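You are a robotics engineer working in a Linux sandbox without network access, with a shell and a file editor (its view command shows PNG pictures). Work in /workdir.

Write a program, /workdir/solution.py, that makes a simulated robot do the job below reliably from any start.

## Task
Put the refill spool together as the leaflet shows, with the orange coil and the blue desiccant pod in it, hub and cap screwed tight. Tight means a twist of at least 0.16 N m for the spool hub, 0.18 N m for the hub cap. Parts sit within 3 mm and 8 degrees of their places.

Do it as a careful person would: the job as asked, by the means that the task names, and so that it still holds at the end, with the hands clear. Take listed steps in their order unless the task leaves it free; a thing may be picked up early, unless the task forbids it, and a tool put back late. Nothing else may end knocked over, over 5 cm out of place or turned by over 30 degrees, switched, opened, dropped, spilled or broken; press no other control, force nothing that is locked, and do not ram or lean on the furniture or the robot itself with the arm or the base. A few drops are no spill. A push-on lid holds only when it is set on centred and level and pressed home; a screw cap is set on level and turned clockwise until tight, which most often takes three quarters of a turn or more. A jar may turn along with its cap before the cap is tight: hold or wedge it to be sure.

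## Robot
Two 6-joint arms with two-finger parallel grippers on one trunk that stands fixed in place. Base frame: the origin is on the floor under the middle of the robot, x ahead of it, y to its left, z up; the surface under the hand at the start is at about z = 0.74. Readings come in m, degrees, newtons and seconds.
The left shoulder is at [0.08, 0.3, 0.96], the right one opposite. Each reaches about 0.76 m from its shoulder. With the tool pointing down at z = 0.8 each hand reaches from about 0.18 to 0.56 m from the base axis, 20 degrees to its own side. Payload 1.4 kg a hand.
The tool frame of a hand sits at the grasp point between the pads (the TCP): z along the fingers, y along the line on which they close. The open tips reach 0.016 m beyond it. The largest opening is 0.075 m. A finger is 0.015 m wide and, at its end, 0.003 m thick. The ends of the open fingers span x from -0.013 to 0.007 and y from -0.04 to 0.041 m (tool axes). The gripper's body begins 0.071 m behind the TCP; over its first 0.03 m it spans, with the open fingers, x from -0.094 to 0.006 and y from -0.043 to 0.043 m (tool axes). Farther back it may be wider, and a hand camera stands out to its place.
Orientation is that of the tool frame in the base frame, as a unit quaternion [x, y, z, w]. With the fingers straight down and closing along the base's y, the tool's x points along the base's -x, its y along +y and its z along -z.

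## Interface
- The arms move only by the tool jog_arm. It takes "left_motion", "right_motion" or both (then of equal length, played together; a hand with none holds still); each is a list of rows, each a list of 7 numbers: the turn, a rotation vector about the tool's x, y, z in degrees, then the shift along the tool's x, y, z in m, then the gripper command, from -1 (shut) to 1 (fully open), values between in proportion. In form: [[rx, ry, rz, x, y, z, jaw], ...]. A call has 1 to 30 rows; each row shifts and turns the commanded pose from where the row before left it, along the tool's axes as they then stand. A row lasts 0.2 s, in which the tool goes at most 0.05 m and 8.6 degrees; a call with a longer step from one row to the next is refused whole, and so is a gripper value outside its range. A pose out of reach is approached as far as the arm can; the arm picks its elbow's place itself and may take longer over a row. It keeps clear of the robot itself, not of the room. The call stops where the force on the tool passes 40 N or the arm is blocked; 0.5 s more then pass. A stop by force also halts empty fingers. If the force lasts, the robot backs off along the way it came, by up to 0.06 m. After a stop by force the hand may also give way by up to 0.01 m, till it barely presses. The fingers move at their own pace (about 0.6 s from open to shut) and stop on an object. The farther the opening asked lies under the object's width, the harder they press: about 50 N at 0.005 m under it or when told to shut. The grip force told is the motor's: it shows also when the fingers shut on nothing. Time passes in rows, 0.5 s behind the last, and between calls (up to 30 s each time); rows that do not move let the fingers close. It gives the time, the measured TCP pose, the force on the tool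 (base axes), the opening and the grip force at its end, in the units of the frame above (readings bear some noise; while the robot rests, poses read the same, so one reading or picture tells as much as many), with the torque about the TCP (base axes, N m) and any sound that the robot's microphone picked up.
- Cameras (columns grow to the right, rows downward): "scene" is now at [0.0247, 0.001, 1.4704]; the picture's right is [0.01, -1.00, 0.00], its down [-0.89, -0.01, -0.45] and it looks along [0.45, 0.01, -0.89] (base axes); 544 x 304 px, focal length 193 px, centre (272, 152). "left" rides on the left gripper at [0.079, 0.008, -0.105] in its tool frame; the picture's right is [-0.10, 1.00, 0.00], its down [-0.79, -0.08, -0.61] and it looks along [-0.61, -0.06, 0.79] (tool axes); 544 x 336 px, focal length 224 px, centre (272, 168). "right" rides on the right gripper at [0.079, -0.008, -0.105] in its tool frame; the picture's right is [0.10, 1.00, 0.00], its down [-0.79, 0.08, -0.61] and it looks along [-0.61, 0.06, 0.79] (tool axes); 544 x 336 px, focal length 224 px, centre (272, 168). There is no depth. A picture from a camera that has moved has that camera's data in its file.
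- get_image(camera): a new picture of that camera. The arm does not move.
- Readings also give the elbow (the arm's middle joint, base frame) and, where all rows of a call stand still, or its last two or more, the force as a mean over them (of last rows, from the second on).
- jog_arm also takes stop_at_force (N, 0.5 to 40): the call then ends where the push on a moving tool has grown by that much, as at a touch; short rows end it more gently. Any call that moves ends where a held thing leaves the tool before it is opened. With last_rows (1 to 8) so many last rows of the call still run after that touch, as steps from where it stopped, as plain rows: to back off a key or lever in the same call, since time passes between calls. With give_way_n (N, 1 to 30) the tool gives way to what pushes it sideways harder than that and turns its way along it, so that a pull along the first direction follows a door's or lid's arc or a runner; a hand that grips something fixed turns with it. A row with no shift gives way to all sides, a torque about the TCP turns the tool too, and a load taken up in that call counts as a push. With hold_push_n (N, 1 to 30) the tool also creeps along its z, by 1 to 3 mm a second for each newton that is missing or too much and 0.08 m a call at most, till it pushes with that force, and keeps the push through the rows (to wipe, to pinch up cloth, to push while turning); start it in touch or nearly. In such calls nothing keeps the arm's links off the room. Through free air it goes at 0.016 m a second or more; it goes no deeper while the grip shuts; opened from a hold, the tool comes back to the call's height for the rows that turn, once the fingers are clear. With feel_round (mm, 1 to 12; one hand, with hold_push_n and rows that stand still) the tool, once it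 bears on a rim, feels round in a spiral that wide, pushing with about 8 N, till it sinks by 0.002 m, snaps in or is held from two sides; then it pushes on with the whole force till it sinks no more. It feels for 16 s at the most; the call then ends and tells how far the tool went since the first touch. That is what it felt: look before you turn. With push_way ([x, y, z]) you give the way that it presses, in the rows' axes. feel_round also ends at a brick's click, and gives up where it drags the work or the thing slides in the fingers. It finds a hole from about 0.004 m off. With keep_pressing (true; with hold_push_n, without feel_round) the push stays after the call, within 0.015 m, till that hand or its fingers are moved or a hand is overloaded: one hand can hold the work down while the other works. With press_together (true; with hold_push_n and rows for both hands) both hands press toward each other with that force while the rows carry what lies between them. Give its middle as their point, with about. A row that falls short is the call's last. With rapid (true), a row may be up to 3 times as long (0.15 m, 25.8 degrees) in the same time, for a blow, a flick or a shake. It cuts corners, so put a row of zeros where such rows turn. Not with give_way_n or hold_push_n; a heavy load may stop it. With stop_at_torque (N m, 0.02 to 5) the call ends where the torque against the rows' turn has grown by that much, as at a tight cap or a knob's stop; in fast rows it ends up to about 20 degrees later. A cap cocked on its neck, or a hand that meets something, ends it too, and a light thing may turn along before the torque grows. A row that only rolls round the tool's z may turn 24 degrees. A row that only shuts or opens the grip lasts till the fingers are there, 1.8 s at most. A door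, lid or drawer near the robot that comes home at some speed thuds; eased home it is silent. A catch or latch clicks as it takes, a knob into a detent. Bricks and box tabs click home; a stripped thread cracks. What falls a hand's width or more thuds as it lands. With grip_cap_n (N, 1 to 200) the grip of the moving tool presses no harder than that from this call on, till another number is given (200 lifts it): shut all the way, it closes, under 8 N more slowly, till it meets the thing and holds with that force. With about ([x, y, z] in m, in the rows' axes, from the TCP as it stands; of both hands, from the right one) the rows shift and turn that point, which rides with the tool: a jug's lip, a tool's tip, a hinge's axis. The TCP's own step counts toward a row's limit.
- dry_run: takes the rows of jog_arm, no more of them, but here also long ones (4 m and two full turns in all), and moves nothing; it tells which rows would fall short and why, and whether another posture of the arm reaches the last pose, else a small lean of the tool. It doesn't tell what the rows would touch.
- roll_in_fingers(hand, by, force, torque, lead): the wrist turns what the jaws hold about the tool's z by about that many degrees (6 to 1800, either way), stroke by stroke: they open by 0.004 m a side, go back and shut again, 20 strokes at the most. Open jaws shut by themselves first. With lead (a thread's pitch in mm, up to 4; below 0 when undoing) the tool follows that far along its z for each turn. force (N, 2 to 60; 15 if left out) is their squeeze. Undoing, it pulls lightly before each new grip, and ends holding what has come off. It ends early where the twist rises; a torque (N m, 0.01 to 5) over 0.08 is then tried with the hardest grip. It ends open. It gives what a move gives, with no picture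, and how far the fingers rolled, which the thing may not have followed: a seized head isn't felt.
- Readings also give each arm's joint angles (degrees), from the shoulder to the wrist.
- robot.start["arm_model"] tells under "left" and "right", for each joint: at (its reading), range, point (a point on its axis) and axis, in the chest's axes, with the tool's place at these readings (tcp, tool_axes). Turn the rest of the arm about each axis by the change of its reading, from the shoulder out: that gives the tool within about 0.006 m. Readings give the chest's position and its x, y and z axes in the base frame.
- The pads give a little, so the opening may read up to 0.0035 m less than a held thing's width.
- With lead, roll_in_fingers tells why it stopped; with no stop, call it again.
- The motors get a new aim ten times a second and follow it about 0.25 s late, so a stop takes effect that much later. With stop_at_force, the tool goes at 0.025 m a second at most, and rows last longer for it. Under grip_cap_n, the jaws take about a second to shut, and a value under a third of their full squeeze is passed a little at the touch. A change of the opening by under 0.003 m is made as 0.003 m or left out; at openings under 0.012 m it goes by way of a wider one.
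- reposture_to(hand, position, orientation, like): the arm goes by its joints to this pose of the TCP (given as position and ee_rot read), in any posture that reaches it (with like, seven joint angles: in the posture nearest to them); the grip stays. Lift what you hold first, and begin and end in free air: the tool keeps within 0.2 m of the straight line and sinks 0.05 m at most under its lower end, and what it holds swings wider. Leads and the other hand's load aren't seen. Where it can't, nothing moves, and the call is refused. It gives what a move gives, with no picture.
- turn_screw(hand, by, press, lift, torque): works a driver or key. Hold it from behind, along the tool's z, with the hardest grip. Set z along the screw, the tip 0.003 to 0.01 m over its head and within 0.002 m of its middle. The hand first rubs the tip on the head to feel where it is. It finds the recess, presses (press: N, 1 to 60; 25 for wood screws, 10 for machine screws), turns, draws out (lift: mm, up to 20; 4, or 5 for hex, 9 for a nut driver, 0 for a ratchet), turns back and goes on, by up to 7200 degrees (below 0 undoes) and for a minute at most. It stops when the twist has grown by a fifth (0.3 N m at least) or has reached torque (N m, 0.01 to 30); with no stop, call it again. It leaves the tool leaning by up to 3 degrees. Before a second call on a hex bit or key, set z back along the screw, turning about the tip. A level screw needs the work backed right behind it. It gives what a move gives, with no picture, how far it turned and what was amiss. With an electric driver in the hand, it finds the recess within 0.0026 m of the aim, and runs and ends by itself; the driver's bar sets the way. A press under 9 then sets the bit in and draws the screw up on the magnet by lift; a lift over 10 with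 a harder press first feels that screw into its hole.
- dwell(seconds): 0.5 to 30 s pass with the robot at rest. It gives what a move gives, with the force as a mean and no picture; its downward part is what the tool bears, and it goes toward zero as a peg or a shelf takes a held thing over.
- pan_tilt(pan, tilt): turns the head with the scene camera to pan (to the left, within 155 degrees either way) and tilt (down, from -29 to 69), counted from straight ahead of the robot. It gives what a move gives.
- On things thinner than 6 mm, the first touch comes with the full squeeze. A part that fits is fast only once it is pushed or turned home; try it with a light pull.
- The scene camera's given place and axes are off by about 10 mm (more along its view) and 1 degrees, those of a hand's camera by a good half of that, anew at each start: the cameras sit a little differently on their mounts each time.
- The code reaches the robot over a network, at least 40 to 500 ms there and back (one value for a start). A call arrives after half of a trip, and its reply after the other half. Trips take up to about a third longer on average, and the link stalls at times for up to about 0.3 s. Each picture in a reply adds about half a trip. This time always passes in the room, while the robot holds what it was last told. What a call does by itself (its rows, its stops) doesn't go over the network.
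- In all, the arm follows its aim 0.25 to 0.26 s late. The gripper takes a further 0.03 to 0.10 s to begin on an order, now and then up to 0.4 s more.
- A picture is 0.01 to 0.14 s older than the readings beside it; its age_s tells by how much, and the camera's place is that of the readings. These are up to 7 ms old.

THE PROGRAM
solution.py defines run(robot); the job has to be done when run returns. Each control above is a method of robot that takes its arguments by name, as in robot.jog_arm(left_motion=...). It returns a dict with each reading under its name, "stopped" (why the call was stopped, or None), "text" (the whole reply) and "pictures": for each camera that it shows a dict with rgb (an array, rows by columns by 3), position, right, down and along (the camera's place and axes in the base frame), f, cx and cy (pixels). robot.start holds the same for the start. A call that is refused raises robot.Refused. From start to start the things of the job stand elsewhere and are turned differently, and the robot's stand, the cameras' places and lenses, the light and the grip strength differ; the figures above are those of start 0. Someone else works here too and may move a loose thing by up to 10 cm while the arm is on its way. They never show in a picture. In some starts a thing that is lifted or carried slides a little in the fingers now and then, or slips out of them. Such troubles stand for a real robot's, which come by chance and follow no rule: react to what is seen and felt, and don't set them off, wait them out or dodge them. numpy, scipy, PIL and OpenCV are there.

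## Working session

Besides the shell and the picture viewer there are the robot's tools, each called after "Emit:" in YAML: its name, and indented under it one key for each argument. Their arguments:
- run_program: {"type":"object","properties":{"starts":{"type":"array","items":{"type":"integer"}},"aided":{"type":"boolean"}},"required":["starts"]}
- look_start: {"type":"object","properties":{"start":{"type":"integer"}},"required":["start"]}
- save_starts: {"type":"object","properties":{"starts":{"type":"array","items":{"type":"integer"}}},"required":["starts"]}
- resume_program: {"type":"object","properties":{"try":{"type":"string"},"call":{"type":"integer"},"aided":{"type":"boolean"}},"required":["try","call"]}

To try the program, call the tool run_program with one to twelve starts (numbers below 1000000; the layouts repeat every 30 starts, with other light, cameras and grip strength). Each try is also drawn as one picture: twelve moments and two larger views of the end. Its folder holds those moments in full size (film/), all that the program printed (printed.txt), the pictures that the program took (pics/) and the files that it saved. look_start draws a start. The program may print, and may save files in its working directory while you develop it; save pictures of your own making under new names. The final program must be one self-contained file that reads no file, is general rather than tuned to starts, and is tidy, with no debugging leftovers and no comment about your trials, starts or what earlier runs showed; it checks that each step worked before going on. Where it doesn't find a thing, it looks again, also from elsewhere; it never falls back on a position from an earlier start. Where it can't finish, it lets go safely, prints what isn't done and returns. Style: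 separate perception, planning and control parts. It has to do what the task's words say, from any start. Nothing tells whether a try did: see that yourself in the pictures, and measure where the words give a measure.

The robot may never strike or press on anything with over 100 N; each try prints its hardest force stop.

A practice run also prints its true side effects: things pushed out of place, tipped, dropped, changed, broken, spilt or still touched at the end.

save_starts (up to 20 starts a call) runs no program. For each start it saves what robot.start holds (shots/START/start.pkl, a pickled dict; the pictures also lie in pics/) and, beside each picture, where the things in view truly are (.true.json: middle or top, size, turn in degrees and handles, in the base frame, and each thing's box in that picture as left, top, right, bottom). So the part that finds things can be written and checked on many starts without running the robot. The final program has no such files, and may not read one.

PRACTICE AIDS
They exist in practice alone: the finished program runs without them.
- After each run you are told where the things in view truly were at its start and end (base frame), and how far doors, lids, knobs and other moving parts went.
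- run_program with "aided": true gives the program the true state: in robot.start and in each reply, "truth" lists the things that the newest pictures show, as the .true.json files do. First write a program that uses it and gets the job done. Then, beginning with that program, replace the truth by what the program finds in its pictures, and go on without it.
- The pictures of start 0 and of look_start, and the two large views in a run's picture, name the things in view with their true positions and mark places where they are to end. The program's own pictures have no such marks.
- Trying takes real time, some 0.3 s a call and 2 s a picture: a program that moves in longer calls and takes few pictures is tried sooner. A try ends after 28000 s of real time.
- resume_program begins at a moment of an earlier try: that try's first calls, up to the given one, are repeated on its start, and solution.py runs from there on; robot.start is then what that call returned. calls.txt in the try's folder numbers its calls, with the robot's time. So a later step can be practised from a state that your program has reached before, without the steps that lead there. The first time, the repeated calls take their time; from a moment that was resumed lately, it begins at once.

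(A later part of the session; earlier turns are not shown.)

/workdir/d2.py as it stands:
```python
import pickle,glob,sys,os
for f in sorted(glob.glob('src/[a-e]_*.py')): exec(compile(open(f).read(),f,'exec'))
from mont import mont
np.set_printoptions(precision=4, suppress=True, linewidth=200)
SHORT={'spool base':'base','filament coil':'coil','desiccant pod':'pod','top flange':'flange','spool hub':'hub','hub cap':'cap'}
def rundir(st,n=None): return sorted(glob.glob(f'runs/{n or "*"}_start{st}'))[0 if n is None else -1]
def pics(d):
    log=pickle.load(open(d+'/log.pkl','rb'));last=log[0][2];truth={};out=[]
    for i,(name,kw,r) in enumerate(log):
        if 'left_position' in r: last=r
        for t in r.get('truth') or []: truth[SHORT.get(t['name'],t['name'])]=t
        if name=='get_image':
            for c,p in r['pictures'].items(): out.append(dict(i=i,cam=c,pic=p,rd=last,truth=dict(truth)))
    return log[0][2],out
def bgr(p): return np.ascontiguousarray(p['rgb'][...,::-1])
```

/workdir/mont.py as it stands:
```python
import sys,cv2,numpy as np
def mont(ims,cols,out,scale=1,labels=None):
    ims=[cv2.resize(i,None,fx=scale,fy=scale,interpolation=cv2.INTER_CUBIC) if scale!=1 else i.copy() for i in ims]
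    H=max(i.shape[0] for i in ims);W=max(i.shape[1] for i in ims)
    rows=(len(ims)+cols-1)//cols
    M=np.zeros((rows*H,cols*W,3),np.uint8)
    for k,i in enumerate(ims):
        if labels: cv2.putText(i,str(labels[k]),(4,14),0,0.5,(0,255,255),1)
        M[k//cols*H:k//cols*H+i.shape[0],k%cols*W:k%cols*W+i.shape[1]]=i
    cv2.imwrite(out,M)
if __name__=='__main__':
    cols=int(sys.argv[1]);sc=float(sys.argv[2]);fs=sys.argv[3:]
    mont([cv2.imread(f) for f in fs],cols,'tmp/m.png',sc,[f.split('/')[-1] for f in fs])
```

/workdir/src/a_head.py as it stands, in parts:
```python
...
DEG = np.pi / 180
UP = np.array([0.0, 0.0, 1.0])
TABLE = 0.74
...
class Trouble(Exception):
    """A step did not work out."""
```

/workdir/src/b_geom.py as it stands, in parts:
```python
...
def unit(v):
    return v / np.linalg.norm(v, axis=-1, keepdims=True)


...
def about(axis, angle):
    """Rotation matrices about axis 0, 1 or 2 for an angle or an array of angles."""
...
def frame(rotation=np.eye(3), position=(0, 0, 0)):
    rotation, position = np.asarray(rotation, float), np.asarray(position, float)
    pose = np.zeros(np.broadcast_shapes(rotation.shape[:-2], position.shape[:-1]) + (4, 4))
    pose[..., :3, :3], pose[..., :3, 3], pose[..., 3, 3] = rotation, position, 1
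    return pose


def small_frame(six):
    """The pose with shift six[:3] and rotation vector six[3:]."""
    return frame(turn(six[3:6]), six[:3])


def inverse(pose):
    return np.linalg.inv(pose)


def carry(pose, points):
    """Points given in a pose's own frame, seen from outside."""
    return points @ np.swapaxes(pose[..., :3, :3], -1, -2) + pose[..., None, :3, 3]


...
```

View /workdir/tmp/m.png

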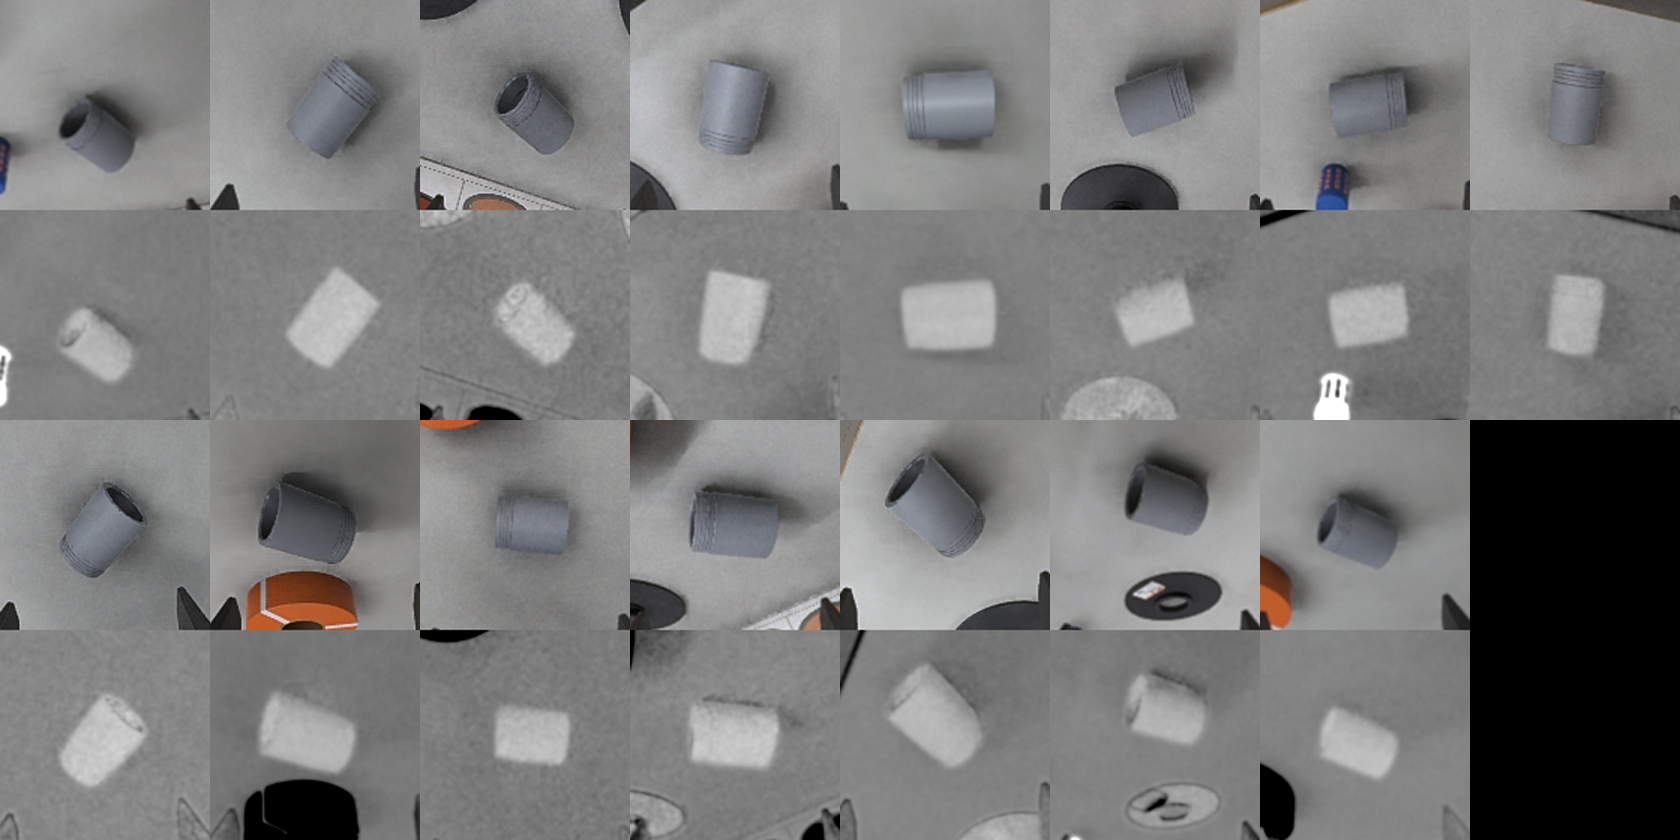

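```bash
cd /workdir && cat > src/c_see.py <<'EOF'
# ======================================================================================
# Perception
# ======================================================================================

# A part is a stack of cylinders (radius, bottom, top) with a bore, about the z of its own
# frame. The steps are the outline as it shows, with rounded edges; height is the full one.
# Colours are counted against the table's.
Shape = namedtuple("Shape", "steps bore height colour")
WHITE, BLACK = (1.0, 1.0, 1.0), (0.27, 0.27, 0.28)
SHAPES = {
    "base": Shape(((0.0660, 0.0008, 0.0021), (0.0160, 0.0021, 0.0165)), 0, 0.017, BLACK),
    "coil": Shape(((0.0568, 0.0008, 0.0331),), 0.0217, 0.034, (1.1, 0.45, 0.17)),
    "hub": Shape(((0.0203, 0.0006, 0.0430), (0.0197, 0.0430, 0.0534)), 0.0165, 0.054, (0.62, 0.66, 0.70)),
    "pod": Shape(((0.01385, 0.0008, 0.0489),), 0, 0.050, (0.22, 0.42, 0.9)),
    "flange": Shape(((0.0657, 0.0008, 0.0031), (0.0240, 0.0031, 0.0118)), 0.0208, 0.012, BLACK),
    "cap": Shape(((0.0245, 0.0008, 0.0202),), 0, 0.021, (1.1, 0.9, 0.25)),
}

# The edge of a finger as the hand's camera sees it: tool x, thickness, tool z.
FINGER_EDGE = np.array([(-44.3, 2.0, -27.5), (-17.7, 0.2, 1.6), (-5.2, 0.1, 15.5), (4.8, 0.3, 15.9),
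                        (5.5, 2.8, 16.0), (5.6, 7.4, -10.5), (5.9, 23.4, -49.9)]) / 1000
FINGER_ROOT = np.array([(6, 28, -68), (6, 0, -68), (-70, 0, -60)]) / 1000
GRIPPER_FRONT = np.array([(6, -60, -54), (6, 60, -54), (6, 60, -75), (6, -60, -75)]) / 1000

# What one picture tells about a part: its pose, the share of its outline that was found
# there, and the residuals slope @ offset + miss for small offsets from that pose.
Sighting = namedtuple("Sighting", "name view pose support count slope miss")


def radius_of(name):
    return SHAPES[name].steps[0][0]


def middle_of(name, pose):
    return pose[..., :3, 3] + pose[..., :3, 2] * SHAPES[name].height / 2


def standing(place, z=TABLE):
    return frame(position=(place[0], place[1], z))


def lying(name, place, yaw):
    """A part on its side with its top towards yaw; its own x points up."""
    axis = np.array([np.cos(yaw), np.sin(yaw), 0])
    middle = np.array([place[0], place[1], TABLE + radius_of(name)])
    return frame(np.column_stack([UP, np.cross(axis, UP), axis]), middle - axis * SHAPES[name].height / 2)


def reversed_part(name, pose):
    """The same part turned end for end."""
    return pose @ frame(about(0, np.pi), (0, 0, SHAPES[name].height))


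def tilt_of(pose):
    return np.arccos(np.clip(pose[2, 2], -1, 1))


def nudged(pose, offset):
    """A part's pose after a shift along its x, y, z and a tilt about its x, y."""
    return pose @ small_frame(np.append(offset, 0))


def offset_between(pose, other):
    local = inverse(pose) @ other
    return np.append(local[:3, 3], (-local[1, 2], local[0, 2]))


def given_pose(picture):
    axes = np.column_stack([picture["right"], picture["down"], picture["along"]])
    return frame(Rotation.from_matrix(axes).as_matrix(), picture["position"])


class View:
    """A picture with its camera's pose, balanced so that the table is white."""

    def __init__(self, picture, pose, covered=()):
        rgb = np.asarray(picture["rgb"], np.float32)
        self.pose, self.focal = pose, picture["f"]
        self.centre = np.array([picture["cx"], picture["cy"]]) - 0.5
        self.size = np.array(rgb.shape[1::-1])
        hidden = np.zeros(rgb.shape[:2], np.uint8)
        for points in covered:
            cv2.fillConvexPoly(hidden, cv2.convexHull(self.pixels(points).round().astype(np.int32)), 1)
        self.clear = 1 - cv2.dilate(hidden, np.ones((7, 7), np.uint8))
        self.rgb = rgb / self._table_colour(rgb)

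    def _table_colour(self, rgb):
        grid = np.mgrid[0:self.size[0]:4, 0:self.size[1]:4].reshape(2, -1).T
        rays = self.rays(grid) @ self.pose[:3, :3].T
        spots = self.pose[:3, 3] + rays * (TABLE - self.pose[2, 3]) / np.minimum(rays[:, 2:], -1e-3)
        colours = rgb[grid[:, 1], grid[:, 0]]
        usable = (np.ptp(colours, axis=1) < 0.4 * colours.max(axis=1)) & self.shows(grid)
        near = usable & (abs(spots[:, 0] - 0.52) < 0.2) & (abs(spots[:, 1]) < 0.55)
        colours = colours[near if near.sum() > 300 else usable]
        brightness = colours.sum(axis=1)
        return np.median(colours[brightness >= np.percentile(brightness, 40)], axis=0)

    def pixels(self, points):
        """Where points given in the camera's frame show."""
        return self.focal * points[..., :2] / np.maximum(points[..., 2:], 1e-3) + self.centre

    def project(self, points):
        return self.pixels(carry(inverse(self.pose), points))

    def rays(self, pixels):
        return np.column_stack([(pixels - self.centre) / self.focal, np.ones(len(pixels))])

    def shows(self, pixels, border=3):
        inside = ((pixels >= border) & (pixels < self.size - border)).all(axis=-1)
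        index = np.clip(pixels.round(), 0, self.size - 1).astype(int)
        return inside & (self.clear[index[..., 1], index[..., 0]] > 0)

    def tones(self):
        """For each part, the pixels that have its colour."""
        red, green, blue = np.moveaxis(cv2.GaussianBlur(self.rgb, (0, 0), 0.8), -1, 0)
        blueness = cv2.GaussianBlur((blue - red) / (blue + red + 0.1), (0, 0), 0.8)
        black = (np.maximum(red, blue) < 0.45) & (abs(blueness) < 0.15)
        return {"base": black, "flange": black,
                "coil": (green < 0.62 * red) & (blue < 0.45 * red) & (red > 0.35),
                "cap": (green > 0.65 * red) & (green < 1.05 * red) & (blue < 0.58 * green) & (red > 0.35),
                "pod": blueness > 0.15,
                "hub": (blueness > 0.025) & (blueness < 0.13) & (blue > 0.33)}


def sample(image, pixels):
    pixels = pixels.astype(np.float32)
    return cv2.remap(image, pixels[..., 0], pixels[..., 1], cv2.INTER_LINEAR, borderMode=cv2.BORDER_REPLICATE)


def find_edges(rgb, pixels, normals, channels, reach):
    """Along each normal, where its own mix of channels drops most, and by how much."""
    steps = np.arange(-reach - 3, reach + 3.01, 0.5)
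    lines = pixels[:, None] + steps[:, None] * normals[:, None]
    across = normals[:, None, ::-1] * [-1, 1]
    profiles = np.einsum("nsc,nc->ns", sum(sample(rgb, lines + k * across) for k in (-1, 0, 1)) / 3, channels)
    drop = -ndimage.gaussian_filter1d(profiles, 1.6, axis=1, order=1)
    peaks = (drop >= np.roll(drop, 1, axis=1)) & (drop >= np.roll(drop, -1, axis=1)) & (abs(steps) <= reach)
    score = np.where(peaks, drop * np.exp(-0.5 * (steps / reach) ** 2), -np.inf)
    rows, best = np.arange(len(pixels)), np.clip(score.argmax(axis=1), 4, len(steps) - 5)
    before, at, after = (drop[rows, best + k] for k in (-1, 0, 1))
    offsets = steps[best] + 0.25 * (before - after) / np.minimum(before - 2 * at + after, -1e-9)
    contrast = profiles[rows, best - 4] - profiles[rows, best + 4]
    return np.where(peaks[rows, best], offsets, 0), contrast * peaks[rows, best]


def jacobian(function, x, step=1e-5):
    value = function(x)
    return value, np.column_stack([(function(x + step * e) - value) / step for e in np.eye(len(x))])


def robust_fit(residuals, x, spread, scale, rounds=3):
    """Gauss-Newton for pixel residuals with outliers, drawn to zero by the spread of x."""
    for _ in range(rounds):
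        miss, slope = jacobian(residuals, x)
        weights = 1 / (scale ** 2 + miss ** 2)
        normal = slope.T @ (slope * weights[:, None]) + np.diag(spread ** -2.0)
        x = x - np.linalg.solve(normal, slope.T @ (weights * miss) + x / spread ** 2)
    return x


def finger_points(profile, gap, side):
    return (profile + [0, gap / 2, 0]) * [1, side, 1]


def fit_mount(pictures, gap, nominal):
    """Where a hand's camera truly sits in the tool frame, from the fingers' outline."""
    view = View(pictures[0], frame())
    darkness = -np.percentile([np.max(p["rgb"], axis=2) for p in pictures], 70, axis=0).astype(np.float32)
    image = np.dstack([darkness / -np.percentile(darkness, 30)] * 3)
    shares = np.concatenate([i + (np.arange(n) + 0.5) / n for i, n in enumerate((10, 5, 3, 1, 8, 10))])
    edge, onward = (np.column_stack([np.interp(s, np.arange(7), c) for c in FINGER_EDGE.T])
                    for s in (shares, shares + 0.01))
    points, ahead = (np.vstack([finger_points(e, gap, side) for side in (-1, 1)]) for e in (edge, onward))

    def shown(x, which=points):
        return view.pixels(carry(inverse(nominal @ small_frame(x)), which))

    x, spread = np.zeros(6), np.array([0.006] * 3 + [0.6 * DEG] * 3)
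    for reach in (30, 20, 12, 8, 4, 2.5, 2, 2):
        pixels = shown(x)
        normals = unit(shown(x, ahead) - pixels)[:, ::-1] * [1, -1] * np.repeat([-1, 1], len(edge))[:, None]
        offsets, contrast = find_edges(image, pixels, -normals, np.full((len(points), 3), 1 / 3), reach)
        found, good = pixels - offsets[:, None] * normals, contrast > 0.15
        x = robust_fit(lambda y: ((shown(y) - found) * normals).sum(axis=1)[good], x, spread, 0.2 * reach)
    if np.mean(good & (abs(offsets) < 0.7)) < 0.7:
        raise Trouble("the fingers do not show in their camera")
    return nominal @ small_frame(x)


def outline(shape, eye):
    """Points on a part's rims and flanks, with their tangents, in the part's own frame."""
    rims = [(radius, z) for radius, *ends in shape.steps for z in ends]
    if shape.bore:
        rims += [(shape.bore, shape.steps[0][1]), (shape.bore, shape.steps[-1][2])]
    points, tangents = [], []
    for radius, z in rims:
        turns = about(2, np.linspace(0, 2 * np.pi, int(1500 * radius) + 30, endpoint=False))
        points.append(turns @ (radius, 0, z))
        tangents.append(turns[:, :, 1])
    for radius, bottom, top in shape.steps:
        heights = np.arange(bottom + 0.002, top - 0.001, 0.002)
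        for sign in (-1, 1):
            angle = np.arctan2(eye[1], eye[0]) + sign * np.arccos(min(1, radius / np.hypot(*eye[:2])))
            points.append(about(2, angle) @ (radius, 0, 0) + np.outer(heights, UP))
            tangents.append(np.tile(UP, (len(heights), 1)))
    return np.vstack(points), np.vstack(tangents)


def depths(shape, eye, rays):
    """How far rays from the eye go before they meet a part, all in the part's own frame."""
    a, b, c = (rays[:, :2] ** 2).sum(axis=1) + 1e-12, rays[:, :2] @ eye[:2], eye[:2] @ eye[:2]
    walls = [(*step, -1) for step in shape.steps] + [(shape.bore, shape.steps[0][1], shape.steps[-1][2], 1)]
    nearest = np.full(len(rays), np.inf)
    for radius, bottom, top, side in walls:
        square = b * b - a * (c - radius ** 2)
        depth = (side * np.sqrt(np.maximum(square, 0)) - b) / a
        z = eye[2] + depth * rays[:, 2]
        nearest = np.where((square > 0) & (depth > 0) & (z >= bottom) & (z <= top), np.minimum(nearest, depth), nearest)
    for radius, *ends in shape.steps:
        for z in ends:
            depth = (z - eye[2]) / np.where(rays[:, 2] == 0, 1e-9, rays[:, 2])
            square = (a * depth + 2 * b) * depth + c
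            hit = (depth > 0) & (square <= radius ** 2) & (square >= shape.bore ** 2)
            nearest = np.where(hit, np.minimum(nearest, depth), nearest)
    return nearest


def seen_depths(view, name, pose, pixels):
    camera = inverse(pose) @ view.pose
    return depths(SHAPES[name], camera[:3, 3], view.rays(pixels) @ camera[:3, :3].T)


def contrast_channel(colour, behind):
    """The mix of channels that drops by one from a colour to what lies behind it."""
    step = np.subtract(colour, behind)
    mix = step if BLACK in (colour, behind) else step - step.mean()
    return mix / (mix @ step) if colour != behind else mix


def silhouette(view, name, pose, others):
    """A part's visible outline: own points, pixels, outward normals and colour channels."""
    local = inverse(view.pose) @ pose
    points, tangents = outline(SHAPES[name], inverse(local)[:3, 3])
    spots = carry(local, points)
    pixels = view.pixels(spots)
    normals = unit(view.pixels(carry(local, points + 1e-4 * tangents)) - pixels + 1e-9)[:, ::-1] * [1, -1]
    ahead, astern = (np.isfinite(seen_depths(view, name, pose, pixels + k * normals)) for k in (0.15, -0.15))
    normals[ahead] *= -1
    keep = (ahead != astern) & (spots[:, 2] > 0.03) & view.shows(pixels)
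    points, spots, pixels, normals = points[keep], spots[keep], pixels[keep], normals[keep]
    outside = np.array([np.full(len(points), 9.0)] + [seen_depths(view, *other, pixels + 1.5 * normals)
                                                      for other in others.items()])
    inside = np.min([outside[0]] + [seen_depths(view, *other, pixels - 1.5 * normals)
                                    for other in others.items()], axis=0)
    behind = [WHITE] + [SHAPES[other].colour for other in others]
    channels = np.array([contrast_channel(SHAPES[name].colour, b) for b in behind])[outside.argmin(axis=0)]
    keep = (np.minimum(inside, outside.min(axis=0)) > spots[:, 2] - 0.003) & channels.any(axis=1)
    return points[keep], pixels[keep], normals[keep], channels[keep]


def trace(view, name, guess, spread, others, reaches=(10, 6, 3, 2, 2)):
    """Fit a part's outline to a picture, starting from a guess that may be off by spread."""
    others = {other: pose for other, pose in others.items() if other != name}
    x, eye = np.zeros(5), inverse(view.pose)
    for reach in reaches:
        points, pixels, normals, channels = silhouette(view, name, nudged(guess, x), others)
        if len(points) < 12:
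            return None
        offsets, contrast = find_edges(view.rgb, pixels, normals, channels, reach)
        found, good = pixels + offsets[:, None] * normals, contrast > 0.25
        if good.sum() < 10:
            return None

        def residuals(pose):
            return ((view.pixels(carry(eye @ pose, points)) - found) * normals).sum(axis=1)[good]

        x = robust_fit(lambda y: residuals(nudged(guess, y)), x, np.asarray(spread), 0.3 * reach, 2)
    pose = nudged(guess, x)
    miss, slope = jacobian(lambda y: residuals(nudged(pose, y)), np.zeros(5))
    table = np.linalg.qr(np.column_stack([slope, miss]) / np.hypot(0.7, 1.5 * miss)[:, None], mode="r")
    count = int((abs(miss) < 1).sum())
    return Sighting(name, view, pose, count / len(points), count, table[:5, :5], table[:5, 5])


def softened(sighting, shift, tilt):
    """The same sighting, trusted only as far as its camera's pose is known."""
    lever = (inverse(sighting.pose) @ sighting.view.pose)[:3, 3]
    wobble = np.zeros((5, 6))
    wobble[:3, :3] = shift * np.eye(3)
    wobble[:3, 3:] = tilt * np.cross(np.eye(3), lever)
    wobble[3:, 3:5] = tilt * np.eye(2)
    noise = sighting.slope @ wobble
    whitener = np.linalg.inv(np.linalg.cholesky(np.eye(5) + noise @ noise.T))
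    return sighting._replace(slope=whitener @ sighting.slope, miss=whitener @ sighting.miss)


def misfit(sighting, pose):
    return sighting.slope @ offset_between(sighting.pose, pose) + sighting.miss


def combine(sightings, guess, spread):
    """The pose that suits several sightings of a part best."""
    sightings = [softened(s, 0.0004, 0.1 * DEG) for s in sightings]

    def residuals(x):
        return np.concatenate([misfit(s, nudged(guess, x * spread)) for s in sightings] + [x])

    return nudged(guess, least_squares(residuals, np.zeros(5)).x * spread)


class Chart:
    """A map of the table top, made from the head camera's view of it."""

    CELL = 0.004
    X, Y = np.mgrid[0.1:0.95:CELL, -0.76:0.76:CELL]

    def __init__(self, view):
        smooth = cv2.GaussianBlur(view.rgb, (0, 0), 1.0)
        light = smooth.mean(axis=2)
        plain = (np.hypot(*np.gradient(light)) < 0.022) & (np.ptp(smooth, axis=2) < 0.12) & (light > 0.5)
        plain = ndimage.binary_opening(self.flatten(view, plain, TABLE)[0] > 0.5, self.disc(0.02))
        labels, count = ndimage.label(plain)
        if not count:
            raise Trouble("the table does not show")
        middle = (abs(self.X - 0.5) < 0.12) & (abs(self.Y) < 0.5)
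        self.bare = labels == 1 + ndimage.sum(middle, labels, np.arange(1, count + 1)).argmax()
        top = np.zeros(plain.shape, np.uint8)
        cv2.fillConvexPoly(top, cv2.convexHull(np.argwhere(self.bare)[:, ::-1].astype(np.int32)), 1)
        self.top = top > 0
        self.field = ndimage.binary_dilation(self.top, self.disc(0.04)) & (self.spread(self.bare, 0.09) > 0.3)
        self.room = self.tall = None

    @classmethod
    def disc(cls, radius):
        reach = int(radius / cls.CELL)
        return np.hypot(*np.mgrid[-reach:reach + 1, -reach:reach + 1]) * cls.CELL <= radius

    @classmethod
    def spread(cls, layer, radius):
        """The mean of a layer within a radius of each cell."""
        disc = cls.disc(radius).astype(np.float32)
        return cv2.filter2D(layer.astype(np.float32), -1, disc / disc.sum(), borderType=cv2.BORDER_CONSTANT)

    @classmethod
    def flatten(cls, view, image, z):
        """A picture laid on a level plane, and where the camera sees that plane."""
        pixels = view.project(np.dstack([cls.X, cls.Y, np.full(cls.X.shape, z)])).clip(-10, 5000)
        shown = view.shows(pixels, 1)
        return sample(image.astype(np.float32), pixels) * shown, shown

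    @classmethod
    def at(cls, layer, points):
        index = ((np.asarray(points)[..., :2] - (cls.X[0, 0], cls.Y[0, 0])) / cls.CELL).round().astype(int)
        index = np.clip(index, 0, np.array(cls.X.shape) - 1)
        return layer[index[..., 0], index[..., 1]]

    def note_parts(self, view, poses):
        """Tell the parts from the things that stay: those bound the room for parts and hands."""
        pixels = view.project(np.dstack([self.X, self.Y, np.full(self.X.shape, TABLE)])).reshape(-1, 2)
        parts = np.any([np.isfinite(seen_depths(view, *item, pixels)) for item in poses.items()], axis=0)
        parts = ndimage.binary_dilation(parts.reshape(self.X.shape), self.disc(0.025))
        others = ndimage.binary_opening(self.top & ~self.bare & ~parts & (self.X > 0.45), self.disc(0.03))
        for index in range(1, ndimage.label(others)[1] + 1):
            cells = np.argwhere(ndimage.label(others)[0] == index)[:, ::-1].astype(np.int32)
            others = cv2.fillConvexPoly(others.astype(np.uint8), cv2.convexHull(cells), 1) > 0
        self.room = self.CELL * ndimage.distance_transform_edt(self.top & ~others)
        self.tall = self.CELL * (ndimage.distance_transform_edt(others) - ndimage.distance_transform_edt(~others))
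        self.field = ndimage.binary_dilation(self.top, self.disc(0.04)) & ~others


def blobs(view, name, tone, field, count=3):
    """The likeliest places of a part on the table, by its colour and size."""
    shape = SHAPES[name]
    radius = max(radius_of(name), 0.018)
    layer, shown = Chart.flatten(view, tone, TABLE + min(shape.height / 2, 0.022) * (shape.colour != BLACK))

    def share(inner, outer):
        weights = [Chart.spread(a, outer) * outer ** 2 - Chart.spread(a, inner) * inner ** 2 for a in (layer, shown)]
        area = outer ** 2 - inner ** 2
        return weights[0] / np.maximum(weights[1], 0.25 * area), weights[1] / area

    core, _ = share(0, 0.013)
    body, seen = share(0.026 * (radius > 0.05), radius)
    around, _ = share(radius + 0.008, radius + 0.022)
    score = body - around - 0.4 * abs(core - (name not in ("coil", "flange"))) * (radius > 0.05)
    score = np.where(field & (seen > 0.45), score, 0)
    places = []
    while len(places) < count and score.max() > 0.35:
        best = np.unravel_index(score.argmax(), score.shape)
        places.append((np.array([Chart.X[best], Chart.Y[best]]), float(score[best])))
        score[np.hypot(Chart.X - Chart.X[best], Chart.Y - Chart.Y[best]) < radius + 0.015] = 0
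    return places


def spread_on_table(pose, slack=0.015, depth=0.002, tilt=0.5 * DEG):
    """How far the pose of a part that rests on the table may be off."""
    if abs(pose[2, 2]) > 0.7:
        return np.array([slack, slack, depth, tilt, tilt])
    return np.array([depth, slack, slack, 20 * DEG, tilt])


def search(view, name, field, others, depth=0.002, tilt=0.5 * DEG):
    """Find a part anywhere on the table in a picture, standing or on its side."""
    best = None
    for place, score in blobs(view, name, view.tones()[name], field):
        guesses = [standing(place)]
        if name in ("hub", "pod"):
            guesses += [lying(name, place, yaw) for yaw in np.arange(0, 180, 30) * DEG]
        for guess in guesses:
            reach = np.clip(0.012 * view.focal / np.linalg.norm(guess[:3, 3] - view.pose[:3, 3]), 3, 16)
            sighting = trace(view, name, guess, spread_on_table(guess, 0.015, depth, tilt), others,
                             (reach, 0.3 * reach + 2, 2.5, 2, 2))
            if sighting and sighting.support > 0.5:
                merit = score + sighting.support - 0.3 * np.linalg.norm(sighting.miss) / np.sqrt(sighting.count)
                if best is None or merit > best[0]:
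                    best = merit, sighting
    return best and best[1]


EOF
cat > t1.py <<'EOF'
from d2 import *
import time
ims=[];t0=time.time();E=[]
for st in range(30,60):
    s,P=pics(rundir(st));p=P[0];v=View(p['pic'],given_pose(p['pic']))
    ch=Chart(v);found={};line=''
    for n in ('coil','base','flange','cap','pod','hub'):
        g=search(v,n,ch.field,found,0.01,1*DEG)
        if g is None: line+=f' {n}:NONE';continue
        found[n]=g.pose;e=middle_of(n,g.pose)[:2]-p['truth'][n]['centre'][:2];E.append(e)
        if np.linalg.norm(e)>.04 or g.support<.7 or (n=='pod' and g.pose[2,2]<.5) or (n=='hub' and g.pose[2,2]>.5): line+=f' {n}:{(e*1000).round()} s{g.support:.2f} up{g.pose[2,2]:.0f}'
    ch.note_parts(v,found)
    if line: print(st,line)
    im=np.dstack([ch.bare*120+ch.field*60,np.clip(ch.room*2500,0,255),(ch.tall>0)*255]).astype(np.uint8)[::-1,::-1].copy()
    ims.append(im)
print(time.time()-t0,np.mean(E,0),np.std(E,0))
mont(ims,6,'tmp/m.png',.8,list(range(30,60)))
EOF
python3 t1.py
```

```text
30  coil:NONE flange:NONE pod:[18. -7.] s0.66 up1 hub:[16. -6.] s0.59 up-0
31  coil:NONE hub:[26. 18.] s0.57 up0
32  coil:NONE flange:NONE pod:[14. -2.] s0.64 up1 hub:[20. 35.] s0.81 up0
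33  coil:NONE pod:[20. 14.] s0.53 up1 hub:[-1.  5.] s0.61 up-0
34  coil:NONE flange:NONE pod:[ 35. -52.] s0.52 up1 hub:[ 31. -26.] s0.82 up-0
35  coil:NONE flange:NONE pod:[ 25. -14.] s0.58 up-0
36  coil:NONE flange:[-132.  224.] s1.00 up1
37  coil:NONE pod:[29. 13.] s0.60 up0
38  coil:NONE base:[ 242. -236.] s0.96 up1 flange:NONE pod:[ 44. -21.] s0.65 up1 hub:[46.  7.] s0.86 up-0
39  coil:NONE flange:NONE pod:[  7. -12.] s0.62 up1 hub:[5. 5.] s0.57 up-0
40  coil:NONE flange:NONE pod:[30. 17.] s0.98 up-0
41  coil:NONE flange:NONE hub:NONE
42  coil:NONE pod:[22. 12.] s0.57 up1 hub:[4. 9.] s0.66 up0
43  coil:NONE pod:[13.  0.] s0.56 up-0 hub:[34.  7.] s0.64 up0
44  coil:NONE flange:NONE pod:[3. 6.] s0.55 up-0 hub:[29. 20.] s0.62 up0
45  coil:NONE flange:NONE pod:[30. 13.] s0.66 up-0
46  coil:NONE flange:NONE pod:[25. 24.] s0.62 up1 hub:[14. 42.] s0.77 up-0
47  coil:NONE flange:NONE pod:[42.  4.] s0.57 up1 hub:[28. 12.] s0.63 up0
48  coil:NONE pod:NONE
49  coil:NONE flange:NONE pod:[14.  3.] s0.68 up1 hub:[19. 18.] s0.67 up-0
50  coil:NONE flange:NONE
51  coil:NONE flange:NONE pod:[ 8. -6.] s0.53 up-0
52  coil:NONE flange:NONE
53  coil:NONE flange:NONE pod:[16. -9.] s0.62 up1 hub:[17.  4.] s0.67 up0
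54  coil:NONE flange:NONE
55  coil:NONE base:NONE flange:NONE cap:NONE pod:NONE hub:[16. 27.] s0.69 up1
56  coil:NONE flange:NONE pod:NONE
57  coil:NONE pod:[33.  4.] s0.60 up1
58  coil:NONE flange:NONE cap:[42.  0.] s1.00 up1 pod:[65.  1.] s0.64 up0 hub:[43. 16.] s0.78 up1
59  coil:NONE flange:NONE pod:[27. 13.] s0.52 up-0
19.686869859695435 [0.0157 0.0043] [0.0279 0.0321]
```

View /workdir/tmp/m.png

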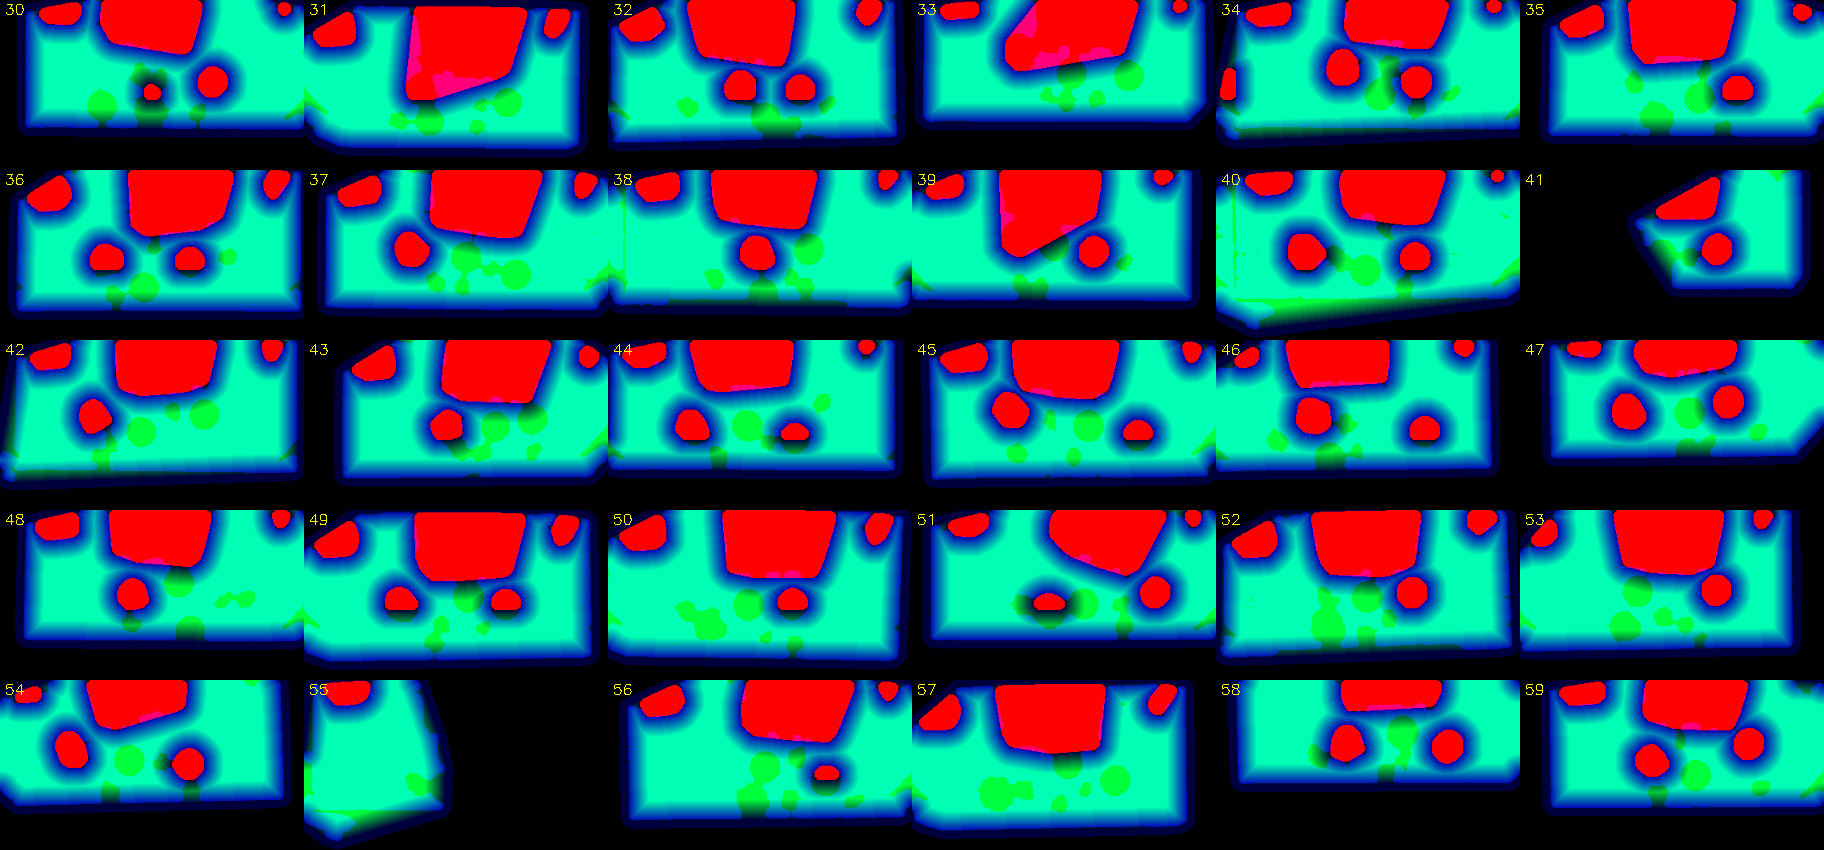

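```bash
cd /workdir && cat > t2.py <<'EOF'
from d2 import *
ims=[]
for st in (30,41,55,38,40,58):
    s,P=pics(rundir(st));p=P[0];v=View(p['pic'],given_pose(p['pic']));T=v.tones()
    a=np.clip(v.rgb[...,::-1]*160,0,255).astype(np.uint8);b=np.zeros_like(a)
    for n,c in (('base',(90,90,90)),('coil',(0,100,255)),('cap',(0,255,255)),('pod',(255,0,0)),('hub',(255,255,255))): b[T[n]]=c
    ims.append(np.vstack([a[40:230,130:414],b[40:230,130:414]]))
    print(st,{n:[(round(sc,2),int(1000*np.linalg.norm(pl-p['truth'][n]['centre'][:2]))) for pl,sc in blobs(v,n,T[n],Chart.X<.8,2)] for n in SHAPES})
mont(ims,3,'tmp/m.png',2)
EOF
python3 t2.py
```

```text
30 {'base': [(0.89, 11), (0.43, 568)], 'coil': [(0.79, 9)], 'hub': [(0.83, 12), (0.71, 596)], 'pod': [(0.79, 19)], 'flange': [(0.74, 10), (0.49, 558)], 'cap': [(0.95, 5), (0.86, 431)]}
41 {'base': [(0.79, 10), (0.5, 559)], 'coil': [(0.7, 11)], 'hub': [(0.94, 5), (0.77, 719)], 'pod': [(0.75, 13)], 'flange': [(0.66, 14), (0.39, 295)], 'cap': [(0.89, 14)]}
55 {'base': [(0.93, 14), (0.46, 349)], 'coil': [(0.65, 18)], 'hub': [(0.79, 28), (0.76, 345)], 'pod': [(0.84, 16)], 'flange': [(0.79, 6), (0.52, 366)], 'cap': [(0.97, 2)]}
38 {'base': [(0.84, 17), (0.48, 412)], 'coil': [(0.73, 33)], 'hub': [(0.97, 25), (0.69, 533)], 'pod': [(0.82, 32)], 'flange': [(0.78, 28), (0.42, 292)], 'cap': [(0.97, 24), (0.84, 432)]}
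40 {'base': [(0.91, 23), (0.45, 229)], 'coil': [(0.68, 33)], 'hub': [(0.8, 27), (0.71, 411)], 'pod': [(0.83, 33)], 'flange': [(0.79, 24), (0.5, 269)], 'cap': [(0.95, 23), (0.75, 449)]}
58 {'base': [(0.9, 44), (0.54, 311)], 'coil': [(0.68, 41)], 'hub': [(0.76, 50), (0.65, 17)], 'pod': [(0.81, 48)], 'flange': [(0.79, 40), (0.5, 243)], 'cap': [(0.91, 32)]}
```

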